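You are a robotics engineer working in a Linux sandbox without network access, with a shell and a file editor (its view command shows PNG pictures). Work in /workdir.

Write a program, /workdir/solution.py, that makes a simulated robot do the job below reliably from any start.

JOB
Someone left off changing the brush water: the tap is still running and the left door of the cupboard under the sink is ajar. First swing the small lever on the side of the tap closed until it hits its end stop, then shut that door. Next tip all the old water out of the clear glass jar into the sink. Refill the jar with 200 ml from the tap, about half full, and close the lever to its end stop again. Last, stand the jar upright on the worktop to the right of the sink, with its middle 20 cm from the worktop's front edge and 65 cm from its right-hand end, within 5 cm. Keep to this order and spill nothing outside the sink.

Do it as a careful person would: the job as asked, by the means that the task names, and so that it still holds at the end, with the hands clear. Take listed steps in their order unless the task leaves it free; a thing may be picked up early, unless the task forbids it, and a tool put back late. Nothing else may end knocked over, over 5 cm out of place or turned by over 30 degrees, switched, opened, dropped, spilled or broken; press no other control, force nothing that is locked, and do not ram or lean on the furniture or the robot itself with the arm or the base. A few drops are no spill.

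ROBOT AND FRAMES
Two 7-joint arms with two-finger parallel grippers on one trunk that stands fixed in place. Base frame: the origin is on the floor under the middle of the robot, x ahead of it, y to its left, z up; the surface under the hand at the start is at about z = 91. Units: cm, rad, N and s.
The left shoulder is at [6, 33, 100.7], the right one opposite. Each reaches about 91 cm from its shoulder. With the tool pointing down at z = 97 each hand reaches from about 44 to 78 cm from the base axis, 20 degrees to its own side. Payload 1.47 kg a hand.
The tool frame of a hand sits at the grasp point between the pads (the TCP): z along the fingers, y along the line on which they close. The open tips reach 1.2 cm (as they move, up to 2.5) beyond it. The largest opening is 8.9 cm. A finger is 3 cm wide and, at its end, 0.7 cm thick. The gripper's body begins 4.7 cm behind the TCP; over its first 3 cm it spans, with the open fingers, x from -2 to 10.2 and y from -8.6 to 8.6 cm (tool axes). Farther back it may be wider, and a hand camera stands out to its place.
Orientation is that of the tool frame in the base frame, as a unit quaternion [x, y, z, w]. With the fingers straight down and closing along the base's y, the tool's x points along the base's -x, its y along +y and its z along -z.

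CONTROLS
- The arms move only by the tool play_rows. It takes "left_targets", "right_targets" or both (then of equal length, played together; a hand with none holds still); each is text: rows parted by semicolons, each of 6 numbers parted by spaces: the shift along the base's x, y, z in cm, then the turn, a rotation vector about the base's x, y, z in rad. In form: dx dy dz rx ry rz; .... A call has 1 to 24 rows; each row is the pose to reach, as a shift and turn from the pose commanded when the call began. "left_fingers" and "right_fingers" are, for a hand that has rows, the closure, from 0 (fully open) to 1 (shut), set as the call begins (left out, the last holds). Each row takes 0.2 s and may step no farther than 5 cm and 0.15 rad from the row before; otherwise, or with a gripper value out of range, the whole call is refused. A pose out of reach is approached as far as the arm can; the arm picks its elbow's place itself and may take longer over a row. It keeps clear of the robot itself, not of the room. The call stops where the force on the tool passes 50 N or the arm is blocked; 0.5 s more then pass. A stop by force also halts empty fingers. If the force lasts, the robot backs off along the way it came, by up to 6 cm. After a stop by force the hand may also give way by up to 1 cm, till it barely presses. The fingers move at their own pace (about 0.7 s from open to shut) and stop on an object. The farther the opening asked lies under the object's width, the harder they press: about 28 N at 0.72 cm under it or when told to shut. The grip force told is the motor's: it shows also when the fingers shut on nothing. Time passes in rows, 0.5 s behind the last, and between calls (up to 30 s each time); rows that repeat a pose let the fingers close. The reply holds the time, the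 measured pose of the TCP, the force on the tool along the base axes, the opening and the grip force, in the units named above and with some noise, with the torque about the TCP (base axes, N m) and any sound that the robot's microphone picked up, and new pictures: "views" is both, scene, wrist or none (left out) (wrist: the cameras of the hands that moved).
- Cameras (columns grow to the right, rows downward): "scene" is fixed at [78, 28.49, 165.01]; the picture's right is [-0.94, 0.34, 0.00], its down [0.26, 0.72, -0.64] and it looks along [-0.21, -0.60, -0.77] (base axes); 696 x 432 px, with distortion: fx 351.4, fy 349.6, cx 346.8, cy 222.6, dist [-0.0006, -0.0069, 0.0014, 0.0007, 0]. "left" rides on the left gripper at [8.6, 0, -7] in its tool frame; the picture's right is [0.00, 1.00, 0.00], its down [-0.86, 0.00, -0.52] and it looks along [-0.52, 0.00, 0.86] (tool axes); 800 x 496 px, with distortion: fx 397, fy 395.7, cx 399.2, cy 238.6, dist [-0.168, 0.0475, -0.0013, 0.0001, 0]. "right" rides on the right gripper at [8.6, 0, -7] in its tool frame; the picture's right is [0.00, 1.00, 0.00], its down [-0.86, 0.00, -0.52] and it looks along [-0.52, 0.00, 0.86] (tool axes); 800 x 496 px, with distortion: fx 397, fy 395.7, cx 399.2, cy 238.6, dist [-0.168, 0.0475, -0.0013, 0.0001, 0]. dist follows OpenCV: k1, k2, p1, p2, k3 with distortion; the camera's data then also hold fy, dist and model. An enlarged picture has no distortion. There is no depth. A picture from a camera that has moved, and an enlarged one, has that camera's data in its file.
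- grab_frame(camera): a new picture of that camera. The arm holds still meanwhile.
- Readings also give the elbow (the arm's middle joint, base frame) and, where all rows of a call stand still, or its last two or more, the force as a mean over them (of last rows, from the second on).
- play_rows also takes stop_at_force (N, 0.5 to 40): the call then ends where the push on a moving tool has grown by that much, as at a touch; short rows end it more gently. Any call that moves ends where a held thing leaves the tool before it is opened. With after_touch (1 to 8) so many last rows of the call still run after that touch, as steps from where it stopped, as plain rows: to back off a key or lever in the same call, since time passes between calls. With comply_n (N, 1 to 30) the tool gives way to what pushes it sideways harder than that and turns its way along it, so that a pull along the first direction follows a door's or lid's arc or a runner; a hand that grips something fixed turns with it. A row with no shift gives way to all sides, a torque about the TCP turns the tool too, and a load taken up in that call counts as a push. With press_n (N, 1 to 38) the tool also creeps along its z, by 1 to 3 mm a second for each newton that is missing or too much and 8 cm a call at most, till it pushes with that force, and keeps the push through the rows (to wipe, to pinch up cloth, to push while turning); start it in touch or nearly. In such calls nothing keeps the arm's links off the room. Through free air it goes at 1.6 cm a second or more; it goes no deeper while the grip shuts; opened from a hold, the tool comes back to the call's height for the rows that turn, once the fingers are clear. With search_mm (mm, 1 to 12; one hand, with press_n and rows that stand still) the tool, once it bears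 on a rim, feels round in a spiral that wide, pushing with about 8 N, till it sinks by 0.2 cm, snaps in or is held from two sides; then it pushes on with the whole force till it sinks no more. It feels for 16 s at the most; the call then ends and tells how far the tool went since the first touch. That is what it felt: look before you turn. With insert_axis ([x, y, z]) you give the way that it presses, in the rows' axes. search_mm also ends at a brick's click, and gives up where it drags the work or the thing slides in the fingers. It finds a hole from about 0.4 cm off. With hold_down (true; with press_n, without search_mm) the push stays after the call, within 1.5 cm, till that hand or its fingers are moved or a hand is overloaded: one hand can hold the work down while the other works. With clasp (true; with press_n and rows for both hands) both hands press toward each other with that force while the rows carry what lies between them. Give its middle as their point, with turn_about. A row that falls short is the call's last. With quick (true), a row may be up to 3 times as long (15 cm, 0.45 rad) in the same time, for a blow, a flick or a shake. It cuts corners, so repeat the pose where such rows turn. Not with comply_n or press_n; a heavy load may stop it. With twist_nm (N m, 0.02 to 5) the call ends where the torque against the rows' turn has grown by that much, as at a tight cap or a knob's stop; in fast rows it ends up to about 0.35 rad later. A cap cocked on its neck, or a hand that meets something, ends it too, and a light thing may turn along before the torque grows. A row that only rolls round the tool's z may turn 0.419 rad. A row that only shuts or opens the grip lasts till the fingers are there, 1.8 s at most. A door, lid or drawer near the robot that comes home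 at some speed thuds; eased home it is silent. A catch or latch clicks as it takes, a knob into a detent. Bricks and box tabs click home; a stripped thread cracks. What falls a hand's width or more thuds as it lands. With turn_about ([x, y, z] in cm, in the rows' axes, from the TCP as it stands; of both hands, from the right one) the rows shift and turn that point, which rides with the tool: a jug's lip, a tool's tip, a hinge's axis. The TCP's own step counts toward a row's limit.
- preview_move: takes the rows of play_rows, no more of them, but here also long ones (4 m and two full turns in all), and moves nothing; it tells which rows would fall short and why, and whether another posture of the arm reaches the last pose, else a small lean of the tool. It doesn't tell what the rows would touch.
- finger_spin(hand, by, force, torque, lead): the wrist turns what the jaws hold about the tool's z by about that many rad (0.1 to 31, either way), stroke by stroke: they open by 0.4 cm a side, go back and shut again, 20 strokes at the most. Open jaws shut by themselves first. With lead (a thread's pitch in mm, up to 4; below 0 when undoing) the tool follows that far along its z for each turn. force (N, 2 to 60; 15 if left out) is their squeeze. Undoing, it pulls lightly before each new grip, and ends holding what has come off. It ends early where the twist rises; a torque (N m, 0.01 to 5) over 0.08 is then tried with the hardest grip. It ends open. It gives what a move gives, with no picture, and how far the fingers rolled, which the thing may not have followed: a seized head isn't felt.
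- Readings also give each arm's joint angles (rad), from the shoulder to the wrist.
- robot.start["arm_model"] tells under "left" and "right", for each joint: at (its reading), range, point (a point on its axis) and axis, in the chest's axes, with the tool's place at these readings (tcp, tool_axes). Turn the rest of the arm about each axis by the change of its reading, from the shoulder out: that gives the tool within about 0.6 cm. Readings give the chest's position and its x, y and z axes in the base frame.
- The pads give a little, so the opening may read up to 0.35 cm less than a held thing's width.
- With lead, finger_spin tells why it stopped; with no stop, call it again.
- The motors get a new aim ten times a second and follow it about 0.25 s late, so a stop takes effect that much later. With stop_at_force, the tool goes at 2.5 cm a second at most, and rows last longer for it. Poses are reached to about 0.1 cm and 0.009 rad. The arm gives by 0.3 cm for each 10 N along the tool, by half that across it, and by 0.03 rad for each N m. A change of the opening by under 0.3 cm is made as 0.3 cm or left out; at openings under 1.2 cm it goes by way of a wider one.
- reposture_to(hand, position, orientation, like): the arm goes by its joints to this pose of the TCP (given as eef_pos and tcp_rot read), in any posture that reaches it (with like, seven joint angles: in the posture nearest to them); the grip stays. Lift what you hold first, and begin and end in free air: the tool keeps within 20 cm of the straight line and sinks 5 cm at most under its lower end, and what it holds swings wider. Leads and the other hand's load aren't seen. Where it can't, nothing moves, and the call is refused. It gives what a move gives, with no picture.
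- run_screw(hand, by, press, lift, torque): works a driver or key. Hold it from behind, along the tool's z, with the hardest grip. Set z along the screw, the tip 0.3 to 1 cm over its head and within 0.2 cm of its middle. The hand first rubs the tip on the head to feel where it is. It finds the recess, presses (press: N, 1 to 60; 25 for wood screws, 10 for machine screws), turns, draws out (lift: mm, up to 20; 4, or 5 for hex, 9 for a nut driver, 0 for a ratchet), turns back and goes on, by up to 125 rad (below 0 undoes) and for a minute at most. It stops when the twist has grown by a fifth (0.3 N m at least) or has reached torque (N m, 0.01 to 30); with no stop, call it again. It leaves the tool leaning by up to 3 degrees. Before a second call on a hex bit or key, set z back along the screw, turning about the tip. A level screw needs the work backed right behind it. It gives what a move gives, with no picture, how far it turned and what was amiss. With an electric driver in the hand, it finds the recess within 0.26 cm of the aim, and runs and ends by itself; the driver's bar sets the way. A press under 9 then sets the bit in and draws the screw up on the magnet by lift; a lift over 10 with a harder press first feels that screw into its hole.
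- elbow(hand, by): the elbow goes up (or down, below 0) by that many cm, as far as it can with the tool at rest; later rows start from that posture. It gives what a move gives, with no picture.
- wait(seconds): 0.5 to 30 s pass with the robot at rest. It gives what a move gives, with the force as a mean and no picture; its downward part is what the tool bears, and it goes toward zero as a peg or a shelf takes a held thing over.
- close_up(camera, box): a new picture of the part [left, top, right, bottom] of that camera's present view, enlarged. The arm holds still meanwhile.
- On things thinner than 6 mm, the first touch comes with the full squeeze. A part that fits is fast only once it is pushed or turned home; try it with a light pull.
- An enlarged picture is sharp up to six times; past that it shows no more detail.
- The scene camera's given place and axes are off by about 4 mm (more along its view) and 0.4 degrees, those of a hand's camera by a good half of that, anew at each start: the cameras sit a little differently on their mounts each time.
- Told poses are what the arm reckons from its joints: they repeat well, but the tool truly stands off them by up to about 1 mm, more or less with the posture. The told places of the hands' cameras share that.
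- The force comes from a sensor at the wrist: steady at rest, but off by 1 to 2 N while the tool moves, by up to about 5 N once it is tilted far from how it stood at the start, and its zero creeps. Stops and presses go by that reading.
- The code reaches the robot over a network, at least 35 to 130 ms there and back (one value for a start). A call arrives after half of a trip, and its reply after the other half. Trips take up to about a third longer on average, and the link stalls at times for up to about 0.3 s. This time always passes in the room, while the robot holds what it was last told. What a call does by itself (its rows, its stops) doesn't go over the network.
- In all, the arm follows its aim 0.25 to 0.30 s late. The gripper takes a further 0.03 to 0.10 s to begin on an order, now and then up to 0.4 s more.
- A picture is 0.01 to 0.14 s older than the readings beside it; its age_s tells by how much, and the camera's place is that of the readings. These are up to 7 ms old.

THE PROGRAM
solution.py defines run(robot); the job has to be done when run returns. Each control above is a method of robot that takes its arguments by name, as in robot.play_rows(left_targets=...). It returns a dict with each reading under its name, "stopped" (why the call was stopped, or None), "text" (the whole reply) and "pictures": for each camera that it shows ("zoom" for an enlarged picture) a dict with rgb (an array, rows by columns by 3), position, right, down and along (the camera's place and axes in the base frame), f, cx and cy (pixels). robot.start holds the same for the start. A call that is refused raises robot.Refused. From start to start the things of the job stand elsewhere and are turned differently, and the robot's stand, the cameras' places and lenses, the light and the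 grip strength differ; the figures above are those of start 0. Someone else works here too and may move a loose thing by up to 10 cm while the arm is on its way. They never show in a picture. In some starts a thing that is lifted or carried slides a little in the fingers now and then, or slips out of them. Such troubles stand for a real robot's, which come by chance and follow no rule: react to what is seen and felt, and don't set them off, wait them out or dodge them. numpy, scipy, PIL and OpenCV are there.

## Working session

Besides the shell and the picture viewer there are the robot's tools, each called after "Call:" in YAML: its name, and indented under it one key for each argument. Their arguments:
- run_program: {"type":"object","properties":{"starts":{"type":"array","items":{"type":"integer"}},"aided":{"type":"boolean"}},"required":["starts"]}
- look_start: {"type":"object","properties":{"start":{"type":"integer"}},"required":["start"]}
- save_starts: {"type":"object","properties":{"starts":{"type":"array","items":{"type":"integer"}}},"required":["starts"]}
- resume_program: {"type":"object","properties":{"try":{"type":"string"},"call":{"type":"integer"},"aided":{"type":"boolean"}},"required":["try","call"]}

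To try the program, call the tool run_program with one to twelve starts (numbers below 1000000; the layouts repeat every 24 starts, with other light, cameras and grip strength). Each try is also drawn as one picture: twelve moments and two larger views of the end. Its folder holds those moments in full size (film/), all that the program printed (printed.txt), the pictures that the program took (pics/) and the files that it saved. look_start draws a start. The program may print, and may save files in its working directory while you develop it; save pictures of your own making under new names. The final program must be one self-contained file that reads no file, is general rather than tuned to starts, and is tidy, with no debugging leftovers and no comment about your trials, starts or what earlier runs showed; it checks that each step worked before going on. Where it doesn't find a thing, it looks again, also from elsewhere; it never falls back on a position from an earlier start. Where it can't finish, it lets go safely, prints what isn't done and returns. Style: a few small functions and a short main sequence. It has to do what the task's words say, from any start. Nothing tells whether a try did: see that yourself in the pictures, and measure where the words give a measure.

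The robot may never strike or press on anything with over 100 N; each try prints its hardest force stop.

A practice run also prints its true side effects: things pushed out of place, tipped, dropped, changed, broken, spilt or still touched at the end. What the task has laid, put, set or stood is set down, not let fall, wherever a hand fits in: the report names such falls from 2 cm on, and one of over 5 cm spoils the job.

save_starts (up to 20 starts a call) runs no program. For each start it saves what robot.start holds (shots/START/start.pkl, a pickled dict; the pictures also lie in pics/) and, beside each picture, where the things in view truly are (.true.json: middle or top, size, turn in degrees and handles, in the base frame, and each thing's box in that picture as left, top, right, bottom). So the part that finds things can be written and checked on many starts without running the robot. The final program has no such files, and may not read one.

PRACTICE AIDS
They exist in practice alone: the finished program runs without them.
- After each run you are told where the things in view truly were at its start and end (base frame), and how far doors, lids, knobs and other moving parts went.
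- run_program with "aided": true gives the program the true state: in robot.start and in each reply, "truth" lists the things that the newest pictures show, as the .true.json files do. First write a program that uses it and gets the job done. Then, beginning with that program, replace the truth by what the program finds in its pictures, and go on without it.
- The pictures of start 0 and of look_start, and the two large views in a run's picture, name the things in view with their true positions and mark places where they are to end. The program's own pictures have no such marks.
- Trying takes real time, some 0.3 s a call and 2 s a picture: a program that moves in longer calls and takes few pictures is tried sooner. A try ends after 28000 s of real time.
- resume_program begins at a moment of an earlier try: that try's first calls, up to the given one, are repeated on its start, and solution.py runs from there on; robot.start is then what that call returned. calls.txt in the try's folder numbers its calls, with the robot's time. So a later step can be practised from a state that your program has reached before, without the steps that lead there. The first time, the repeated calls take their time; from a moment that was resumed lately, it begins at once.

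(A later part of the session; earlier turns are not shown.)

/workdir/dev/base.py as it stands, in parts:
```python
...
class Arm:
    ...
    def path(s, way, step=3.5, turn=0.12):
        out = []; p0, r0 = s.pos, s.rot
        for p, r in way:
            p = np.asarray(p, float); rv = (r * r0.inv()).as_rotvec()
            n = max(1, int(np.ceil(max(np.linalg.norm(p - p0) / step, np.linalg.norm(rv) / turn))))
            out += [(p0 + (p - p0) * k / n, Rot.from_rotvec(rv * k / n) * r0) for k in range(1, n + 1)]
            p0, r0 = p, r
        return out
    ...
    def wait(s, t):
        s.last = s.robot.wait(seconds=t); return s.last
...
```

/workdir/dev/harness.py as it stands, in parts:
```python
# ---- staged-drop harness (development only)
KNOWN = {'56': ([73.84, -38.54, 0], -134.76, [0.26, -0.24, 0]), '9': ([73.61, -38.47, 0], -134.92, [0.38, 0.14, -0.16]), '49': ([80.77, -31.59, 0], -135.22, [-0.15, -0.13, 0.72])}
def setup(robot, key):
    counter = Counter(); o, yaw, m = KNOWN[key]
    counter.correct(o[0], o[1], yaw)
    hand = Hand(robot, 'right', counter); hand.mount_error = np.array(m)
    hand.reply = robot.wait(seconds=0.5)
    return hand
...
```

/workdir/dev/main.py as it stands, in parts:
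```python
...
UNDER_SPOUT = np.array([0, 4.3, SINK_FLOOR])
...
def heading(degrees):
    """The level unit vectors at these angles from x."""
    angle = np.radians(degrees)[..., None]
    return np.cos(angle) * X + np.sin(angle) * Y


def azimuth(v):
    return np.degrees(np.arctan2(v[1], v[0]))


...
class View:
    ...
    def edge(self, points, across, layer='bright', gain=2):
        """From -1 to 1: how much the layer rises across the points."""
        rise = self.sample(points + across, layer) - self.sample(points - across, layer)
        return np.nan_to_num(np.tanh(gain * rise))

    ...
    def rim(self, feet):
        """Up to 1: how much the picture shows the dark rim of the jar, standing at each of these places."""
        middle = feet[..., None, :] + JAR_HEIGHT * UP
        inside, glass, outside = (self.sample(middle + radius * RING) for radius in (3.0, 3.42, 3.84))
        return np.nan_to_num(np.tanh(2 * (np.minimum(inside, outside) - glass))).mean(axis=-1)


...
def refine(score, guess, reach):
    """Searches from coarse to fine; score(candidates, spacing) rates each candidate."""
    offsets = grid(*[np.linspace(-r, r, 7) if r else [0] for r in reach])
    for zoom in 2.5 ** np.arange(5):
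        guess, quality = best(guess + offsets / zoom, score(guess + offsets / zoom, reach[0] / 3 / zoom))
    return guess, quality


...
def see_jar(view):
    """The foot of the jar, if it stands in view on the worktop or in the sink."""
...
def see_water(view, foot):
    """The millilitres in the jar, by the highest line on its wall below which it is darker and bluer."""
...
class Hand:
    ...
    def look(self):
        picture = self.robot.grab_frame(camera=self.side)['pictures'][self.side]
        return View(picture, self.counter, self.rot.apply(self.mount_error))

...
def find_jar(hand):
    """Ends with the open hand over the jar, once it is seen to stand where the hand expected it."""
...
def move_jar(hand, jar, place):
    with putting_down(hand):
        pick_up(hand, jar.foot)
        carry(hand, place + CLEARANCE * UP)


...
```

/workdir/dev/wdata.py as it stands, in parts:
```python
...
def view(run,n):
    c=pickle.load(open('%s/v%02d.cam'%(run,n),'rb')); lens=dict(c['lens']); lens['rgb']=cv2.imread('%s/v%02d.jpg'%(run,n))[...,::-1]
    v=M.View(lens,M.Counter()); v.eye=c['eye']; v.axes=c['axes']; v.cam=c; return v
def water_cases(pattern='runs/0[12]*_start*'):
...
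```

Call:
run_program:
  starts: [63,64,65,66,67,68,69,70,71,72,73,74]

```text
start 63: the program ran to its end; ended at 186 s after 106 calls; force stops 0; side effects: none; picture: runs/029_start63/film.png
truly, at the start (base frame, cm): tap lever middle [85.1, -58.2, 97.7], turned to 40.0 degrees (shut 0.0, open 40.0); left sink cupboard door middle [65.3, 1.5, 44.3], turned to 20.0 degrees (shut 0.0, open 94.0); rinse jar middle [40.7, -63.7, 96.2], turned -110.0 degrees; sink bowl middle [73.7, -38.4, 75.2], turned -135.0 degrees; right worktop top [25.7, -85.5, 91.0], turned -135.0 degrees
truly, at the end (base frame, cm): tap lever middle [86.0, -59.1, 98.2], turned to -0.0 degrees (shut 0.0, open 40.0); left sink cupboard door middle [69.8, -4.4, 44.3], turned to -0.0 degrees (shut 0.0, open 94.0); rinse jar middle [37.2, -58.0, 96.2], turned -106.0 degrees; sink bowl middle [73.7, -38.4, 75.2], turned -135.0 degrees; right worktop top [25.7, -85.5, 91.0], turned -135.0 degrees; kitchen roll middle [57.3, -81.3, 102.5], turned 135.0 degrees; mug middle [15.6, -72.1, 95.7], turned -135.0 degrees
truly, parts that move: tap lever turns from 0 (shut) to 40 (open) degrees: 40 at the start, 0 to 40 on the way, -0 at the end; left sink cupboard door turns from 0 (shut) to 94 (open) degrees: 20 at the start, -0 to 20 on the way, -0 at the end; tap spout turns from 0 (shut) to 60 (open) degrees: 0 at the start, 0 to 0 on the way, -0 at the end; right sink cupboard door turns from 0 (shut) to 94 (open) degrees: 0 at the start, 0 to 0 on the way, 0 at the end; kettle lid turns from 0 (shut) to 82 (open) degrees: -0 at the start, -0 to -0 on the way, -0 at the end; kettle switch turns from 0 (shut) to 14 (open) degrees: 0 at the start, 0 to 0 on the way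, 0 at the end; top drawer slides from 0 (shut) to 475 (open) mm: 0 at the start, 0 to 0 on the way, 0 at the end
The jar holds 181 ml and stands 0.1 cm from its place.

start 64: the program ran to its end; ended at 188 s after 106 calls; force stops 0; side effects: none; picture: runs/029_start64/film.png
truly, at the start (base frame, cm): tap lever middle [85.1, -58.2, 97.7], turned to 40.0 degrees (shut 0.0, open 40.0); left sink cupboard door middle [65.3, 1.5, 44.3], turned to 20.0 degrees (shut 0.0, open 94.0); rinse jar middle [27.6, -51.8, 96.2], turned -52.0 degrees; sink bowl middle [73.7, -38.4, 75.2], turned -135.0 degrees; right worktop top [25.7, -85.5, 91.0], turned -135.0 degrees
truly, at the end (base frame, cm): tap lever middle [86.0, -59.1, 98.2], turned to -0.0 degrees (shut 0.0, open 40.0); left sink cupboard door middle [69.8, -4.4, 44.3], turned to -0.0 degrees (shut 0.0, open 94.0); rinse jar middle [37.0, -58.3, 96.2], turned -49.0 degrees; sink bowl middle [73.7, -38.4, 75.2], turned -135.0 degrees; right worktop top [25.7, -85.5, 91.0], turned -135.0 degrees; mug middle [15.6, -72.1, 95.7], turned -135.0 degrees; kitchen roll middle [57.3, -81.3, 102.5], turned 135.0 degrees
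truly, parts that move: tap lever turns from 0 (shut) to 40 (open) degrees: 40 at the start, 0 to 40 on the way, -0 at the end; left sink cupboard door turns from 0 (shut) to 94 (open) degrees: 20 at the start, -0 to 20 on the way, -0 at the end; tap spout turns from 0 (shut) to 60 (open) degrees: 0 at the start, 0 to 0 on the way, -0 at the end; right sink cupboard door turns from 0 (shut) to 94 (open) degrees: 0 at the start, 0 to 0 on the way, 0 at the end; kettle lid turns from 0 (shut) to 82 (open) degrees: -0 at the start, -0 to -0 on the way, -0 at the end; kettle switch turns from 0 (shut) to 14 (open) degrees: 0 at the start, 0 to 0 on the way, 0 at the end; top drawer slides from 0 (shut) to 475 (open) mm: 0 at the start, 0 to 0 on the way, 0 at the end
The jar holds 186 ml and stands 0.1 cm from its place.

start 65: the program ran to its end; ended at 189 s after 104 calls; force stops 0; side effects: none; picture: runs/029_start65/film.png
truly, at the start (base frame, cm): tap lever middle [85.1, -58.2, 97.7], turned to 40.0 degrees (shut 0.0, open 40.0); left sink cupboard door middle [65.3, 1.5, 44.3], turned to 20.0 degrees (shut 0.0, open 94.0); rinse jar middle [41.2, -65.9, 96.2], turned 6.0 degrees; sink bowl middle [73.7, -38.4, 75.2], turned -135.0 degrees; right worktop top [25.7, -85.5, 91.0], turned -135.0 degrees
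truly, at the end (base frame, cm): tap lever middle [86.0, -59.1, 98.2], turned to -0.0 degrees (shut 0.0, open 40.0); left sink cupboard door middle [69.8, -4.4, 44.3], turned to -0.0 degrees (shut 0.0, open 94.0); rinse jar middle [36.9, -58.3, 96.2], turned 11.0 degrees; sink bowl middle [73.7, -38.4, 75.2], turned -135.0 degrees; right worktop top [25.7, -85.5, 91.0], turned -135.0 degrees; kitchen roll middle [57.3, -81.3, 102.5], turned 135.0 degrees; mug middle [15.6, -72.1, 95.7], turned -135.0 degrees
truly, parts that move: tap lever turns from 0 (shut) to 40 (open) degrees: 40 at the start, 0 to 40 on the way, -0 at the end; left sink cupboard door turns from 0 (shut) to 94 (open) degrees: 20 at the start, -0 to 20 on the way, -0 at the end; tap spout turns from 0 (shut) to 60 (open) degrees: 0 at the start, 0 to 0 on the way, -0 at the end; right sink cupboard door turns from 0 (shut) to 94 (open) degrees: 0 at the start, 0 to 0 on the way, 0 at the end; kettle lid turns from 0 (shut) to 82 (open) degrees: -0 at the start, -0 to -0 on the way, -0 at the end; kettle switch turns from 0 (shut) to 14 (open) degrees: 0 at the start, 0 to 0 on the way, 0 at the end; top drawer slides from 0 (shut) to 475 (open) mm: 0 at the start, 0 to 0 on the way, 0 at the end
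The jar holds 199 ml and stands 0.1 cm from its place.

start 66: the program ran to its end; ended at 194 s after 106 calls; force stops 0; side effects: none; picture: runs/029_start66/film.png
truly, at the start (base frame, cm): tap lever middle [85.1, -58.2, 97.7], turned to 40.0 degrees (shut 0.0, open 40.0); left sink cupboard door middle [65.3, 1.5, 44.3], turned to 20.0 degrees (shut 0.0, open 94.0); rinse jar middle [53.0, -63.3, 96.2], turned 131.0 degrees; sink bowl middle [73.7, -38.4, 75.2], turned -135.0 degrees; right worktop top [25.7, -85.5, 91.0], turned -135.0 degrees
truly, at the end (base frame, cm): tap lever middle [86.0, -59.1, 98.2], turned to 0.2 degrees (shut 0.0, open 40.0); left sink cupboard door middle [69.8, -4.4, 44.3], turned to -0.0 degrees (shut 0.0, open 94.0); rinse jar middle [37.2, -59.1, 96.2], turned 123.0 degrees; sink bowl middle [73.7, -38.4, 75.2], turned -135.0 degrees; right worktop top [25.7, -85.5, 91.0], turned -135.0 degrees; kitchen roll middle [57.3, -81.3, 102.5], turned 135.0 degrees; mug middle [15.6, -72.1, 95.7], turned -135.0 degrees
truly, parts that move: tap lever turns from 0 (shut) to 40 (open) degrees: 40 at the start, -0 to 40 on the way, 0.2 at the end; left sink cupboard door turns from 0 (shut) to 94 (open) degrees: 20 at the start, -0 to 20 on the way, -0 at the end; tap spout turns from 0 (shut) to 60 (open) degrees: 0 at the start, 0 to 0 on the way, -0 at the end; right sink cupboard door turns from 0 (shut) to 94 (open) degrees: 0 at the start, 0 to 0 on the way, 0 at the end; kettle lid turns from 0 (shut) to 82 (open) degrees: -0 at the start, -0 to -0 on the way, -0 at the end; kettle switch turns from 0 (shut) to 14 (open) degrees: 0 at the start, 0 to 0 on the way, 0 at the end; top drawer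 slides from 0 (shut) to 475 (open) mm: 0 at the start, 0 to 0 on the way, 0 at the end
The jar holds 205 ml and stands 0.2 cm from its place.

start 67: the program ran to its end; ended at 190 s after 104 calls; force stops 0; side effects: none; picture: runs/029_start67/film.png
truly, at the start (base frame, cm): tap lever middle [85.1, -58.2, 97.7], turned to 40.0 degrees (shut 0.0, open 40.0); left sink cupboard door middle [65.3, 1.5, 44.3], turned to 20.0 degrees (shut 0.0, open 94.0); rinse jar middle [43.3, -54.5, 96.2], turned 96.0 degrees; sink bowl middle [73.7, -38.4, 75.2], turned -135.0 degrees; right worktop top [25.7, -85.5, 91.0], turned -135.0 degrees; mug middle [15.6, -72.1, 95.7], turned -135.0 degrees
truly, at the end (base frame, cm): tap lever middle [86.0, -59.1, 98.2], turned to -0.0 degrees (shut 0.0, open 40.0); left sink cupboard door middle [69.8, -4.4, 44.3], turned to -0.0 degrees (shut 0.0, open 94.0); rinse jar middle [37.2, -58.6, 96.2], turned 89.0 degrees; sink bowl middle [73.7, -38.4, 75.2], turned -135.0 degrees; right worktop top [25.7, -85.5, 91.0], turned -135.0 degrees; kitchen roll middle [57.3, -81.3, 102.5], turned 135.0 degrees; mug middle [15.6, -72.1, 95.7], turned -135.0 degrees
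truly, parts that move: tap lever turns from 0 (shut) to 40 (open) degrees: 40 at the start, 0 to 40 on the way, -0 at the end; left sink cupboard door turns from 0 (shut) to 94 (open) degrees: 20 at the start, -0 to 20 on the way, -0 at the end; tap spout turns from 0 (shut) to 60 (open) degrees: 0 at the start, 0 to 0 on the way, -0 at the end; right sink cupboard door turns from 0 (shut) to 94 (open) degrees: 0 at the start, 0 to 0 on the way, 0 at the end; kettle lid turns from 0 (shut) to 82 (open) degrees: -0 at the start, -0 to -0 on the way, -0 at the end; kettle switch turns from 0 (shut) to 14 (open) degrees: 0 at the start, 0 to 0 on the way, 0 at the end; top drawer slides from 0 (shut) to 475 (open) mm: 0 at the start, 0 to 0 on the way, 0 at the end
The jar holds 197 ml and stands 0.1 cm from its place.

start 68: the program ran to its end; ended at 184 s after 104 calls; force stops 0; side effects: none; picture: runs/029_start68/film.png
truly, at the start (base frame, cm): tap lever middle [85.1, -58.2, 97.7], turned to 40.0 degrees (shut 0.0, open 40.0); left sink cupboard door middle [65.3, 1.5, 44.3], turned to 20.0 degrees (shut 0.0, open 94.0); rinse jar middle [40.2, -59.0, 96.2], turned -103.0 degrees; sink bowl middle [73.7, -38.4, 75.2], turned -135.0 degrees; right worktop top [25.7, -85.5, 91.0], turned -135.0 degrees
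truly, at the end (base frame, cm): tap lever middle [86.0, -59.1, 98.2], turned to -0.0 degrees (shut 0.0, open 40.0); left sink cupboard door middle [69.8, -4.4, 44.3], turned to -0.0 degrees (shut 0.0, open 94.0); rinse jar middle [37.1, -58.7, 96.2], turned -110.0 degrees; sink bowl middle [73.7, -38.4, 75.2], turned -135.0 degrees; right worktop top [25.7, -85.5, 91.0], turned -135.0 degrees; kitchen roll middle [57.3, -81.3, 102.5], turned 135.0 degrees; mug middle [15.6, -72.1, 95.7], turned -135.0 degrees
truly, parts that move: tap lever turns from 0 (shut) to 40 (open) degrees: 40 at the start, 0 to 40 on the way, -0 at the end; left sink cupboard door turns from 0 (shut) to 94 (open) degrees: 20 at the start, -0 to 20 on the way, -0 at the end; tap spout turns from 0 (shut) to 60 (open) degrees: 0 at the start, 0 to 0 on the way, 0 at the end; right sink cupboard door turns from 0 (shut) to 94 (open) degrees: 0 at the start, 0 to 0 on the way, 0 at the end; kettle lid turns from 0 (shut) to 82 (open) degrees: -0 at the start, -0 to -0 on the way, -0 at the end; kettle switch turns from 0 (shut) to 14 (open) degrees: 0 at the start, 0 to 0 on the way, 0 at the end; top drawer slides from 0 (shut) to 475 (open) mm: 0 at the start, 0 to 0 on the way, 0 at the end
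The jar holds 194 ml and stands 0.3 cm from its place.

start 69: the program ran to its end; ended at 191 s after 104 calls; force stops 0; side effects: none; picture: runs/029_start69/film.png
truly, at the start (base frame, cm): tap lever middle [85.1, -58.2, 97.7], turned to 40.0 degrees (shut 0.0, open 40.0); left sink cupboard door middle [65.3, 1.5, 44.3], turned to 20.0 degrees (shut 0.0, open 94.0); rinse jar middle [32.4, -49.8, 96.2], turned 88.0 degrees; sink bowl middle [73.7, -38.4, 75.2], turned -135.0 degrees; right worktop top [25.7, -85.5, 91.0], turned -135.0 degrees; mug middle [15.6, -72.1, 95.7], turned -135.0 degrees
truly, at the end (base frame, cm): tap lever middle [86.0, -59.1, 98.2], turned to -0.0 degrees (shut 0.0, open 40.0); left sink cupboard door middle [69.8, -4.4, 44.3], turned to -0.0 degrees (shut 0.0, open 94.0); rinse jar middle [37.2, -58.2, 96.2], turned 85.0 degrees; sink bowl middle [73.7, -38.4, 75.2], turned -135.0 degrees; right worktop top [25.7, -85.5, 91.0], turned -135.0 degrees; kitchen roll middle [57.3, -81.3, 102.5], turned 135.0 degrees; mug middle [15.6, -72.1, 95.7], turned -135.0 degrees
truly, parts that move: tap lever turns from 0 (shut) to 40 (open) degrees: 40 at the start, -0 to 40 on the way, -0 at the end; left sink cupboard door turns from 0 (shut) to 94 (open) degrees: 20 at the start, -0 to 20 on the way, -0 at the end; tap spout turns from 0 (shut) to 60 (open) degrees: 0 at the start, 0 to 0 on the way, -0 at the end; right sink cupboard door turns from 0 (shut) to 94 (open) degrees: 0 at the start, 0 to 0 on the way, 0 at the end; kettle lid turns from 0 (shut) to 82 (open) degrees: -0 at the start, -0 to -0 on the way, -0 at the end; kettle switch turns from 0 (shut) to 14 (open) degrees: 0 at the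 start, 0 to 0 on the way, 0 at the end; top drawer slides from 0 (shut) to 475 (open) mm: 0 at the start, 0 to 0 on the way, 0 at the end
The jar holds 196 ml and stands 0.0 cm from its place.

start 70: the program ran to its end; ended at 212 s after 112 calls; force stops 0; side effects: none; picture: runs/029_start70/film.png
truly, at the start (base frame, cm): tap lever middle [85.1, -58.2, 97.7], turned to 40.0 degrees (shut 0.0, open 40.0); left sink cupboard door middle [65.3, 1.5, 44.3], turned to 20.0 degrees (shut 0.0, open 94.0); rinse jar middle [38.7, -63.0, 96.2], turned 63.0 degrees; sink bowl middle [73.7, -38.4, 75.2], turned -135.0 degrees; mug middle [15.6, -72.1, 95.7], turned -135.0 degrees
truly, at the end (base frame, cm): tap lever middle [86.0, -59.1, 98.2], turned to -0.0 degrees (shut 0.0, open 40.0); left sink cupboard door middle [69.8, -4.4, 44.3], turned to -0.0 degrees (shut 0.0, open 94.0); rinse jar middle [36.9, -58.3, 96.2], turned 64.0 degrees; sink bowl middle [73.7, -38.4, 75.2], turned -135.0 degrees; right worktop top [25.7, -85.5, 91.0], turned -135.0 degrees; mug middle [15.6, -72.1, 95.7], turned -135.0 degrees; kitchen roll middle [57.3, -81.3, 102.5], turned 135.0 degrees
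truly, parts that move: tap lever turns from 0 (shut) to 40 (open) degrees: 40 at the start, -0 to 40 on the way, -0 at the end; left sink cupboard door turns from 0 (shut) to 94 (open) degrees: 20 at the start, -0 to 20 on the way, -0 at the end; tap spout turns from 0 (shut) to 60 (open) degrees: 0 at the start, 0 to 0 on the way, 0 at the end; right sink cupboard door turns from 0 (shut) to 94 (open) degrees: 0 at the start, 0 to 0 on the way, 0 at the end; kettle switch turns from 0 (shut) to 14 (open) degrees: 0 at the start, 0 to 0 on the way, 0 at the end; kettle lid turns from 0 (shut) to 82 (open) degrees: -0 at the start, -0 to -0 on the way, -0 at the end; top drawer slides from 0 (shut) to 475 (open) mm: 0 at the start, 0 to 0 on the way, 0 at the end
The jar is not where the fingers should have it; looking for it again.
The jar holds 194 ml and stands 0.1 cm from its place.

start 71: the program ran to its end; ended at 184 s after 104 calls; force stops 0; side effects: none; picture: runs/029_start71/film.png
truly, at the start (base frame, cm): tap lever middle [85.1, -58.2, 97.7], turned to 40.0 degrees (shut 0.0, open 40.0); left sink cupboard door middle [65.3, 1.5, 44.3], turned to 20.0 degrees (shut 0.0, open 94.0); rinse jar middle [50.3, -64.6, 96.2], turned 5.0 degrees; sink bowl middle [73.7, -38.4, 75.2], turned -135.0 degrees; right worktop top [25.7, -85.5, 91.0], turned -135.0 degrees; mug middle [15.6, -72.1, 95.7], turned -135.0 degrees
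truly, at the end (base frame, cm): tap lever middle [86.0, -59.1, 98.2], turned to -0.0 degrees (shut 0.0, open 40.0); left sink cupboard door middle [69.8, -4.4, 44.3], turned to -0.0 degrees (shut 0.0, open 94.0); rinse jar middle [37.3, -58.6, 96.2], turned 1.0 degrees; sink bowl middle [73.7, -38.4, 75.2], turned -135.0 degrees; right worktop top [25.7, -85.5, 91.0], turned -135.0 degrees; kitchen roll middle [57.3, -81.3, 102.5], turned 135.0 degrees; mug middle [15.6, -72.1, 95.7], turned -135.0 degrees
truly, parts that move: tap lever turns from 0 (shut) to 40 (open) degrees: 40 at the start, 0 to 40 on the way, -0 at the end; left sink cupboard door turns from 0 (shut) to 94 (open) degrees: 20 at the start, -0 to 20 on the way, -0 at the end; tap spout turns from 0 (shut) to 60 (open) degrees: 0 at the start, 0 to 0 on the way, -0 at the end; right sink cupboard door turns from 0 (shut) to 94 (open) degrees: 0 at the start, 0 to 0 on the way, 0 at the end; kettle lid turns from 0 (shut) to 82 (open) degrees: -0 at the start, -0 to -0 on the way, -0 at the end; kettle switch turns from 0 (shut) to 14 (open) degrees: 0 at the start, 0 to 0 on the way, 0 at the end; top drawer slides from 0 (shut) to 475 (open) mm: 0 at the start, 0 to 0 on the way, 0 at the end
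The jar holds 186 ml and stands 0.1 cm from its place.

start 72: the program ran to its end; ended at 186 s after 104 calls; force stops 0; side effects: none; picture: runs/029_start72/film.png
truly, at the start (base frame, cm): tap lever middle [85.1, -58.2, 97.7], turned to 40.0 degrees (shut 0.0, open 40.0); left sink cupboard door middle [65.3, 1.5, 44.3], turned to 20.0 degrees (shut 0.0, open 94.0); rinse jar middle [47.5, -57.4, 96.2], turned -68.0 degrees; sink bowl middle [73.7, -38.4, 75.2], turned -135.0 degrees; right worktop top [25.7, -85.5, 91.0], turned -135.0 degrees
truly, at the end (base frame, cm): tap lever middle [86.0, -59.1, 98.2], turned to -0.0 degrees (shut 0.0, open 40.0); left sink cupboard door middle [69.8, -4.4, 44.3], turned to -0.0 degrees (shut 0.0, open 94.0); rinse jar middle [37.2, -58.4, 96.2], turned -76.0 degrees; sink bowl middle [73.7, -38.4, 75.2], turned -135.0 degrees; right worktop top [25.7, -85.5, 91.0], turned -135.0 degrees; kitchen roll middle [57.3, -81.3, 102.5], turned 135.0 degrees; mug middle [15.6, -72.1, 95.7], turned -135.0 degrees
truly, parts that move: tap lever turns from 0 (shut) to 40 (open) degrees: 40 at the start, -0 to 40 on the way, -0 at the end; left sink cupboard door turns from 0 (shut) to 94 (open) degrees: 20 at the start, -0 to 20 on the way, -0 at the end; tap spout turns from 0 (shut) to 60 (open) degrees: 0 at the start, 0 to 0 on the way, 0 at the end; right sink cupboard door turns from 0 (shut) to 94 (open) degrees: 0 at the start, 0 to 0 on the way, 0 at the end; kettle lid turns from 0 (shut) to 82 (open) degrees: -0 at the start, -0 to -0 on the way, -0 at the end; kettle switch turns from 0 (shut) to 14 (open) degrees: 0 at the start, 0 to 0 on the way, 0 at the end; top drawer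 slides from 0 (shut) to 475 (open) mm: 0 at the start, 0 to 0 on the way, 0 at the end
The jar holds 199 ml and stands 0.1 cm from its place.

start 73: the program ran to its end; ended at 194 s after 104 calls; force stops 0; side effects: none; picture: runs/029_start73/film.png
truly, at the start (base frame, cm): tap lever middle [92.2, -51.1, 97.7], turned to 40.0 degrees (shut 0.0, open 40.0); left sink cupboard door middle [72.4, 8.5, 44.3], turned to 20.0 degrees (shut 0.0, open 94.0); rinse jar middle [34.6, -54.0, 96.2], turned -53.0 degrees; sink bowl middle [80.8, -31.3, 75.2], turned -135.0 degrees; right worktop top [32.8, -78.4, 91.0], turned -135.0 degrees; mug middle [22.6, -65.1, 95.7], turned -135.0 degrees
truly, at the end (base frame, cm): tap lever middle [93.1, -52.0, 98.2], turned to 0.0 degrees (shut 0.0, open 40.0); left sink cupboard door middle [76.9, 2.7, 44.3], turned to -0.0 degrees (shut 0.0, open 94.0); rinse jar middle [44.2, -51.1, 96.2], turned -51.0 degrees; sink bowl middle [80.8, -31.3, 75.2], turned -135.0 degrees; right worktop top [32.8, -78.4, 91.0], turned -135.0 degrees; kitchen roll middle [64.4, -74.3, 102.5], turned 135.0 degrees; mug middle [22.6, -65.1, 95.7], turned -135.0 degrees
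truly, parts that move: tap lever turns from 0 (shut) to 40 (open) degrees: 40 at the start, -0 to 40 on the way, 0 at the end; left sink cupboard door turns from 0 (shut) to 94 (open) degrees: 20 at the start, -0 to 20 on the way, -0 at the end; tap spout turns from 0 (shut) to 60 (open) degrees: 0 at the start, 0 to 0 on the way, 0 at the end; right sink cupboard door turns from 0 (shut) to 94 (open) degrees: 0 at the start, 0 to 0 on the way, 0 at the end; kettle lid turns from 0 (shut) to 82 (open) degrees: -0 at the start, -0 to -0 on the way, -0 at the end; kettle switch turns from 0 (shut) to 14 (open) degrees: 0 at the start, 0 to 0 on the way, 0 at the end; top drawer slides from 0 (shut) to 475 (open) mm: 0 at the start, 0 to 0 on the way, 0 at the end; second drawer slides from 0 (shut) to 475 (open) mm: 0 at the start, 0 to 0 on the way, 0 at the end
The jar holds 199 ml and stands 0.1 cm from its place.

start 74: the program ran to its end; ended at 182 s after 102 calls; force stops 0; side effects: none; picture: runs/029_start74/film.png
truly, at the start (base frame, cm): tap lever middle [92.2, -51.1, 97.7], turned to 40.0 degrees (shut 0.0, open 40.0); left sink cupboard door middle [72.4, 8.5, 44.3], turned to 20.0 degrees (shut 0.0, open 94.0); rinse jar middle [49.8, -55.4, 96.2], turned 178.0 degrees; sink bowl middle [80.8, -31.3, 75.2], turned -135.0 degrees; right worktop top [32.8, -78.4, 91.0], turned -135.0 degrees
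truly, at the end (base frame, cm): tap lever middle [93.1, -52.0, 98.2], turned to -0.0 degrees (shut 0.0, open 40.0); left sink cupboard door middle [76.9, 2.7, 44.3], turned to -0.0 degrees (shut 0.0, open 94.0); rinse jar middle [43.9, -51.4, 96.2], turned -180.0 degrees; sink bowl middle [80.8, -31.3, 75.2], turned -135.0 degrees; right worktop top [32.8, -78.4, 91.0], turned -135.0 degrees; mug middle [22.6, -65.1, 95.7], turned -135.0 degrees; kitchen roll middle [64.4, -74.3, 102.5], turned 135.0 degrees
truly, parts that move: tap lever turns from 0 (shut) to 40 (open) degrees: 40 at the start, -0 to 40 on the way, -0 at the end; left sink cupboard door turns from 0 (shut) to 94 (open) degrees: 20 at the start, -0 to 20 on the way, -0 at the end; tap spout turns from 0 (shut) to 60 (open) degrees: 0 at the start, 0 to 0 on the way, -0 at the end; right sink cupboard door turns from 0 (shut) to 94 (open) degrees: 0 at the start, 0 to 0 on the way, 0 at the end; kettle lid turns from 0 (shut) to 82 (open) degrees: -0 at the start, -0 to -0 on the way, -0 at the end; kettle switch turns from 0 (shut) to 14 (open) degrees: 0 at the start, 0 to 0 on the way, 0 at the end; top drawer slides from 0 (shut) to 475 (open) mm: 0 at the start, 0 to 0 on the way, 0 at the end
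The jar holds 191 ml and stands 0.0 cm from its place.
```

```bash
cd /workdir; python3 dev/rep.py 029 | sed 's/L4[01].0 s0.0. D[0-9.]* D[-0-9.]* //; s/nojar([0-9.]*) //; s/w0([0-9.]*) //g; s/([0-9.]*)//g'; cat > dev/fills.py <<'E'
import glob,re,numpy as np,sys
sys.path.insert(0,'/workdir/dev')
from wdata import *
W={}
for run,n,foot,ml in water_cases():
    if int(run.split('/')[-1][:3]) in (18,19,20,24,29): W.setdefault(run,[]).append(M.see_water(view(run,n),foot))
R=[]
for run,w in W.items():
    f=[x for x in w[1:] if x>100]
    if len(f)!=3: continue
    L=[l for l in open(run+'/log.txt') if 'play 22 {}' in l or 'play 4 {}' in l]
    z=[[float(x) for x in l.split('at [')[1].split(']')[0].split()] for l in L[-2:]]
    sh=[l for l in open(run+'/log.txt') if 'comply' in l][-1]; sh=[float(x) for x in sh.split('at [')[1].split(']')[0].split()]
    C=[l.split() for l in open(run+'/calls.txt')]; t=np.array([float(c[1]) for c in C]); d=np.diff(t)
    t22=float(L[-2].split()[0]); i=np.argmin(abs(t-t22))
    R.append((w[0],*f,d[i-1],d[i],z[0][1]-sh[1],sh[1],sh[2]))
R=np.array(R); np.set_printoptions(precision=2,suppress=True,linewidth=150)
print(len(R),'cols: old sink1 sink2 top t_open t_close dy gripY gripZ'); print(R.mean(0)); print(R.std(0)); print(np.corrcoef(R.T)[:4])
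E
cd dev; python3 fills.py
```

```text
029_start63 w198 s0.04 w196 w196 w180
029_start64 w201 s0.02 w191 w189 w186
029_start65 w200 s0.04 w206 w205 w199
029_start66 w198 s0.03 w208 w208 w204
029_start67 w198 s0.03 w196 w195 h9.3 h9.3 h9.3 h9.2 h9.1 w196
029_start68 w195 s0.04 w196 w196 h9.0 w193
029_start69 w202 s0.02 w197 w196 w196
029_start70 w200 h9.0 h8.9 SEAT#17@104 [ 0.04 -0.05 -1.3 ] q 0.45 TOUCH[ 5.09 -4.91 83.53] h8.9 s0.04 w199 w196 h8.9 w194
029_start71 w199 s0.03 w188 w188 w185
029_start72 w200 s0.04 w199 w198 w199
029_start73 w201 h9.1 h9.0 h9.1 s0.04 w202 w202 w199
029_start74 w196 h8.2 s0.04 w196 w195 w191
50 cols: old sink1 sink2 top t_open t_close dy gripY gripZ
[198.7  198.69 198.43 195.17   5.02   1.49  -3.53  22.24 105.4 ]
[2.32 5.41 5.06 5.45 0.05 0.13 0.07 0.05 0.05]
[[ 1.    0.07  0.04  0.08  0.1   0.23  0.09  0.    0.01]
 [ 0.07  1.    0.97  0.65  0.02  0.2  -0.37  0.26 -0.11]
 [ 0.04  0.97  1.    0.64  0.06  0.12 -0.38  0.22 -0.13]
 [ 0.08  0.65  0.64  1.    0.27  0.15 -0.5   0.31  0.01]]
```

```bash
cd /workdir/dev && cat > t24.py <<'E'
from wdata import *
levels=np.arange(4,8,0.02); ims=[]; cur=[]
for run,n,foot,ml in water_cases('runs/029_start63'):
    if ml<100: continue
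    v=view(run,n); wall=M.heading(M.azimuth(foot-v.eye)+np.linspace(-120,120,48))
    im=cv2.imread('%s/v%02d.jpg'%(run,n)); im=cv2.resize(im[200:450,275:525],None,fx=1.5,fy=1.5,interpolation=cv2.INTER_CUBIC)
    cv2.putText(im,'%d ml'%ml,(5,20),0,.7,(0,0,255),2); ims.append(im)
    pts=foot+levels[:,None,None]*M.UP+3.5*wall
    print(n,foot,v.eye-foot,[round((levels[v.edge(pts,0.12*wall,l,gain=g).mean(1).argmax()]-1.2)*40) for l,g in (('dry',1.5),('bright',3))],np.round((levels[v.edge(pts,0.12*wall,'dry',gain=1.5).reshape(len(levels),8,6).mean(2).argmax(0)]-1.2)*40))
cv2.imwrite('m.png',np.hstack(ims))
E
python3 t24.py
```

```text
10 [40.98 -5.06 91.  ] [-0.29356607  2.80109525 25.9556746 ] [198, 196] [179. 199. 205. 202. 201. 199. 193. 164.]
26 [ 0.17  4.53 74.  ] [-1.53284665  2.12145217 26.19618428] [198, 198] [164. 194. 201. 205. 200. 201. 198. 165.]
27 [ 0.16  4.54 74.  ] [-1.52993826  2.11850264 26.14618428] [198, 199] [149. 192. 201. 205. 201. 202. 200. 166.]
36 [ 39.66 -11.55  91.  ] [-0.39838988  3.11483887 26.02581778] [181, 179] [166. 182. 182. 181. 179. 182. 180. 176.]
```

View /workdir/dev/m.png

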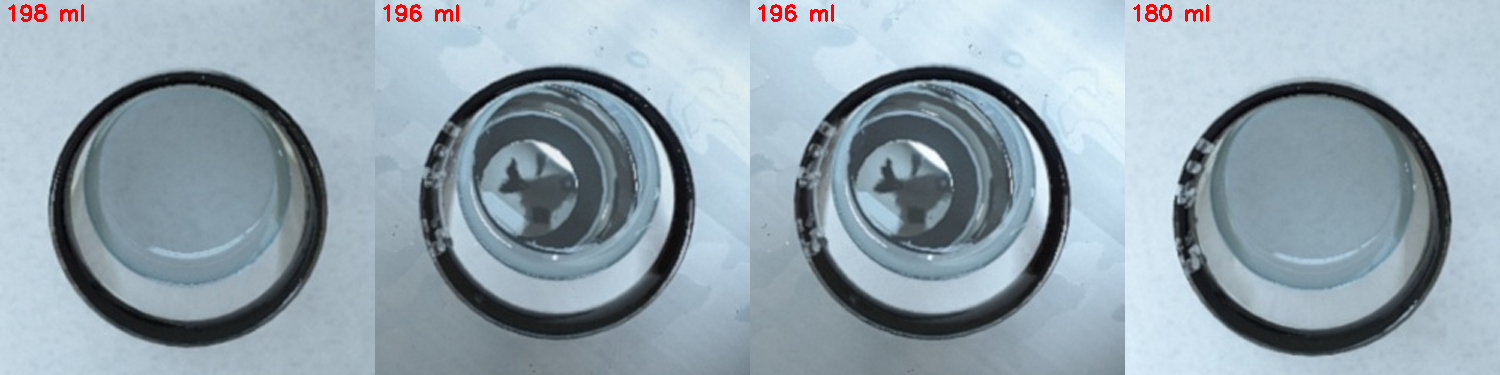

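```bash
cd /workdir/dev && cat > t25.py <<'E'
from wdata import *
for run in ['029_start63','029_start65','029_start72','029_start74','029_start64','024_start48']:
    run='/workdir/runs/'+run; out=[]
    for l in open(run+'/log.txt'):
        w=l.split()
        if 'see_jar [' in l: foot=np.array([float(x) for x in l.split('[')[1].split(']')[0].split()])
        if 'see_water' in l: out.append('[%d]'%M.see_water(view(run,int(w[1][1:])),foot))
        if 'check_seat' in l and 'raised' not in l:
            v=view(run,int(w[1][1:])); p=v.cam['pos']-(float(w[3])+0.4)*M.UP
            f=M.refine(lambda c,_:v.rim(c),p,[.4,.4,.0])[0]
            out.append('%d'%M.see_water(v,f+0.4*M.UP))
    print(run[-7:],*out)
E
python3 t25.py
```

```text
start63 [197] 183 188 184 188 192 187 0 0 0 0 0 [0] [0] [197] [197] 182 191 176 182 188 168 171 175 [180]
start65 [200] 183 184 186 177 190 188 0 0 0 0 0 [0] [0] [207] [206] 189 190 194 186 194 190 185 188 [199]
start72 [200] 184 185 188 180 186 0 0 0 0 0 [0] [0] [200] [198] 179 184 182 173 191 192 184 175 [197]
start74 [195] 186 183 188 188 0 0 0 0 0 0 [0] [0] [195] [194] 184 186 185 182 196 186 181 184 [191]
start64 [201] 180 187 181 184 191 193 0 0 0 0 0 [0] [0] [192] [190] 176 176 52 178 187 173 172 184 [184]
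start48 [197] 184 176 180 42 50 0 0 0 0 0 [0] [0] [197] [198] 185 196 188 184 0 0 180 186 [192]
```

```bash
cd /workdir && grep "counter\|fingertips" runs/029_start63/log.txt | tail -5; tail -30 runs/029_start63/calls.txt | tr '\n' ';'
```

```text
0 #0 counter [ 73. -39.   0.] -134.00
7 #1 fit_fingertips ([ 0.19 -0.07 -0.1 ] 0.51) q 0.51
7 #1 counter [ 73.6  -38.57   0.  ] -135.17
19 #3 counter [ 73.6  -38.54   0.  ] -135.17
126 #23 counter [ 73.68 -38.34   0.  ] -135.17
77 140.7 s play_rows;78 140.7 s grab_frame;79 140.8 s grab_frame;80 145.5 s play_rows;81 145.5 s grab_frame;82 146.5 s grab_frame;83 150.7 s play_rows;84 150.7 s grab_frame;85 152.8 s play_rows;86 153.9 s play_rows;87 154.0 s grab_frame;88 155.9 s play_rows;89 155.9 s grab_frame;90 158.1 s play_rows;91 158.1 s grab_frame;92 159.8 s play_rows;93 159.8 s grab_frame;94 165.2 s play_rows;95 165.2 s grab_frame;96 170.6 s play_rows;97 170.7 s grab_frame;98 176.1 s play_rows;99 176.1 s grab_frame;100 176.9 s play_rows;101 179.1 s play_rows;102 180.9 s play_rows;103 181.8 s play_rows;104 183.4 s play_rows;105 183.4 s grab_frame;106 185.7 s play_rows;
```

```bash
cd /workdir && sed -i "s/^KNOWN = {/KNOWN = {'63': ([73.68, -38.34, 0], -135.17, [0.19, -0.07, -0.1]), /" dev/harness.py && cat dev/main.py dev/debug.py dev/harness.py > solution.py; cat >> solution.py <<'E'
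def series(hand, name):
    out = []
    for s in (0, 0.5, 0.5, 0.5, 1, 3, 10):
        if s: hand.reply = hand.robot.wait(seconds=s)
        v = hand.look(); out.append(round(see_water(v, see_jar(v))))
    print(name, out)
def run(robot):
    hand = setup(robot, '63')
    series(hand, 'sink')
    goal = np.array([39.7, -11.55, 91])
    move_jar(hand, find_jar(hand), goal); series(hand, 'top')
    move_jar(hand, find_jar(hand), UNDER_SPOUT); series(hand, 'sink')
    move_jar(hand, find_jar(hand), goal); series(hand, 'top')
E
```

```text
(no output)
```

Call:
resume_program:
  try: "runs/029_start63"
  call: 81

```text
start 63: the program ran to its end; ended at 353 s after 122 calls; force stops 0; side effects: none; picture: runs/030_start63/film.png
truly, at the start (base frame, cm): tap lever middle [85.1, -58.2, 97.7], turned to 40.0 degrees (shut 0.0, open 40.0); left sink cupboard door middle [65.3, 1.5, 44.3], turned to 20.0 degrees (shut 0.0, open 94.0); rinse jar middle [40.7, -63.7, 96.2], turned -110.0 degrees; sink bowl middle [73.7, -38.4, 75.2], turned -135.0 degrees; right worktop top [25.7, -85.5, 91.0], turned -135.0 degrees
truly, at the end (base frame, cm): tap lever middle [86.0, -59.1, 98.2], turned to -0.0 degrees (shut 0.0, open 40.0); left sink cupboard door middle [69.8, -4.4, 44.3], turned to -0.0 degrees (shut 0.0, open 94.0); rinse jar middle [37.1, -58.0, 96.2], turned -105.0 degrees; sink bowl middle [73.7, -38.4, 75.2], turned -135.0 degrees; right worktop top [25.7, -85.5, 91.0], turned -135.0 degrees; mug middle [15.6, -72.1, 95.7], turned -135.0 degrees; kitchen roll middle [57.3, -81.3, 102.5], turned 135.0 degrees; mug middle [5.7, -82.0, 95.7], turned -155.0 degrees; top drawer middle [17.3, -84.9, 78.7], slid to 0.0 (shut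 0.0, open 47.5)
truly, parts that move: tap lever turns from 0 (shut) to 40 (open) degrees: 40 at the start, 0 to 40 on the way, -0 at the end; left sink cupboard door turns from 0 (shut) to 94 (open) degrees: 20 at the start, -0 to 20 on the way, -0 at the end; tap spout turns from 0 (shut) to 60 (open) degrees: 0 at the start, 0 to 0 on the way, -0 at the end; right sink cupboard door turns from 0 (shut) to 94 (open) degrees: 0 at the start, 0 to 0 on the way, 0 at the end; kettle lid turns from 0 (shut) to 82 (open) degrees: -0 at the start, -0 to -0 on the way, -0 at the end; top drawer slides from 0 (shut) to 475 (open) mm: 0 at the start, 0 to 0 on the way, 0 at the end
sink [198, 198, 197, 198, 198, 197, 198]
top [181, 181, 181, 181, 181, 181, 181]
sink [187, 187, 192, 192, 192, 192, 192]
top [185, 185, 186, 186, 186, 186, 186]
```

```bash
cd /workdir; sed -n '/^# -* the jar/,$p' dev/main.py; awk 'length>120{print FILENAME": "FNR": "length}' dev/main.py; python3 -m pyflakes dev/main.py 2>&1 | head; wc -l dev/main.py
```

```text
# ---------------------------------------------------------------- the jar

def is_cramped(foot):
    """Whether the jar stands so close behind a wall of the sink that the hand must come from above."""
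    return in_bowl(foot) and min(BOWL[0] - foot[0], BOWL[1] + foot[1]) < 11.5


def find_jar(hand):
    """Ends with the open hand over the jar, once it is seen to stand where the hand expected it."""
    lookouts = [[38, -18, 122], [48, -10, 122], [8, -8, 106], [30, 0, 122], [60, -20, 122], [10, -14, 122]]
    for lookout in [None] + lookouts:
        if lookout:
            travel(hand, hand.pose(lookout))
        for _ in range(6):
            view = hand.look()
            foot = see_jar(view)
            if foot is None:
                break
            hover = hand.pose(foot + (GRIP_HEIGHT + HOVER) * UP, 80 if is_cramped(foot) else JAR_PITCH)
            if np.linalg.norm(hover[0] - hand.pos) > 0.8 or (hover[1] * hand.rot.inv()).magnitude() > 0.1:
                travel(hand, hover)
            elif is_cramped(foot):
                with putting_down(hand):
                    pick_up(hand, foot)
            else:
                return Jar(foot, see_water(view, foot))
    raise Trouble('the jar was not found standing')


def check_seat(hand, slack=1.2):
    """How high up the fingers are on the jar; Slipped unless it sits between them as it should."""
    offsets = grid(np.arange(-1.5, 1.5, 0.06), np.arange(-4, 1, 0.06)) @ [hand.ahead(hand.pos), UP]
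    offset, quality = best(offsets, hand.look().rim(hand.pos + offsets - (GRIP_HEIGHT + 0.4) * UP))
    if hand.gap < 6 or quality < 0.2 or np.linalg.norm(offset) > slack:
        raise Slipped
    return GRIP_HEIGHT - offset[2]


def pick_up(hand, foot):
    if hand.go((foot + GRIP_HEIGHT * UP, hand.rot), step=1, stop_at_force=4):
        raise Slipped
    if not is_cramped(foot):
        check_seat(hand, slack=0.8)
    hand.grip(1)
    hand.go((hand.pos + CLEARANCE * UP, hand.rot), step=1)


def carry(hand, place):
    """Brings the foot of the jar to the place: low over the worktop, up or down only in the middle of the sink."""
    shaft = [POURING_PLACE, POURING_PLACE * [1, 1, 0] + (SINK_FLOOR + 3) * UP]
    starts_low, ends_low = hand.pos[2] < WORKTOP, place[2] < WORKTOP
    height = check_seat(hand)
    for corner in ([] if starts_low == ends_low else shaft if ends_low else shaft[::-1]) + [place]:
        start = hand.pos - height * UP
        guard = {'stop_at_force': 4} if min(start[2], corner[2]) > WORKTOP else {}
        for foot in np.linspace(start, corner, int(np.linalg.norm(corner - start) / 12) + 2)[1:]:
            if hand.go(hand.pose(foot + height * UP), step=2, **guard):
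                raise Slipped
            height = check_seat(hand)


def tip_out(hand):
    """Turns the jar sideways past the level, since forward it would swivel between the pads."""
    upright = hand.pos, hand.rot

    def tipped(angle):
        point, rot = turned(upright, upright[0], -hand.ahead(upright[0]), angle)
        return point + np.interp(angle, [70, 115], [0, 5]) * UP, rot
    stopped = hand.go(tipped(35)) or hand.go(tipped(70), tipped(115), turn=0.06)
    if not stopped:
        hand.reply = hand.robot.wait(seconds=3)
        hand.go(tipped(70))
    hand.go(upright)
    if stopped:
        raise Slipped


def nearest_stand(point):
    """The nearest place that is flat enough for the jar and roomy enough for the hand."""
    if in_bowl(point):
        return np.array([*np.clip(point[:2], -6, 6), SINK_FLOOR])
    return np.array([max(point[0], BOWL[0] + 8.5), point[1], WORKTOP])


@contextmanager
def putting_down(hand):
    """However the handling of the jar ends, stands it down and lifts the open hand off it."""
    try:
        yield
    except Slipped:
        print('The jar is not where the fingers should have it; looking for it again.')
    finally:
        grip_point = nearest_stand(hand.pos) + GRIP_HEIGHT * UP
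        if 6 < hand.gap < 8.3:
            hand.go(([*grip_point[:2], hand.pos[2]], hand.rot), step=1)
            hand.go((grip_point - 1.5 * UP, hand.rot), step=0.4, stop_at_force=4)
            hand.grip(0)
        hand.move(([*hand.pos[:2], max(hand.pos[2], grip_point[2] + HOVER)], hand.rot))
        hand.grip(0)


def move_jar(hand, jar, place):
    with putting_down(hand):
        pick_up(hand, jar.foot)
        carry(hand, place + CLEARANCE * UP)


def empty_jar(hand):
    tipped = False
    for _ in range(8):
        jar = find_jar(hand)
        if tipped and jar.ml == 0:
            return
        with putting_down(hand):
            pick_up(hand, jar.foot)
            carry(hand, POURING_PLACE)
            tip_out(hand)
            tipped = True
            carry(hand, UNDER_SPOUT + CLEARANCE * UP)
    raise Trouble('the jar could not be emptied')


def fill_jar(hand):
    """Tops the jar up if a little is missing; if it holds too much or the filling went wrong, begins anew."""
    has_run = False
    for _ in range(10):
        jar = find_jar(hand)
        if abs(jar.ml - WANTED_ML) < 15:
            return
        if jar.ml > WANTED_ML or (has_run and jar.ml < 0.7 * WANTED_ML):
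            empty_jar(hand)
            has_run = False
        elif np.linalg.norm(jar.foot - UNDER_SPOUT) > 1.2:
            move_jar(hand, jar, UNDER_SPOUT)
        else:
            run_tap(hand, WANTED_ML - jar.ml)
            has_run = True
    raise Trouble('the jar could not be filled to the mark')


def stand_jar(hand, goal):
    for _ in range(10):
        jar = find_jar(hand)
        if in_bowl(jar.foot) and abs(jar.ml - WANTED_ML) > 20:
            fill_jar(hand)
        elif np.linalg.norm(jar.foot - goal) > 1.5:
            move_jar(hand, jar, goal)
        else:
            travel(hand, hand.pose(goal + 30 * UP))
            print(f'The jar holds {jar.ml:.0f} ml and stands {np.linalg.norm(jar.foot - goal):.1f} cm from its place.')
            return
    raise Trouble('the jar could not be stood at its place')


def run(robot):
    counter = Counter()
    right, left = Hand(robot, 'right', counter), Hand(robot, 'left', counter)
    to_do = ['close the tap', 'shut the door', 'empty the jar', 'refill the jar', 'stand the jar on the worktop']
    try:
        find_counter(right)
        close_tap(right)
        to_do.pop(0)
        shut_door(left)
        to_do.pop(0)
        goal = find_goal(right)
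        empty_jar(right)
        to_do.pop(0)
        fill_jar(right)
        to_do.pop(0)
        stand_jar(right, goal)
    except (Trouble, robot.Refused) as trouble:
        print(f'Stopped: {trouble}. Not done: {", ".join(to_do)}.')
        for hand in (right, left):
            hand.back_off()
dev/main.py: 188: 121
python3.13: No module named pyflakes
640 dev/main.py
```

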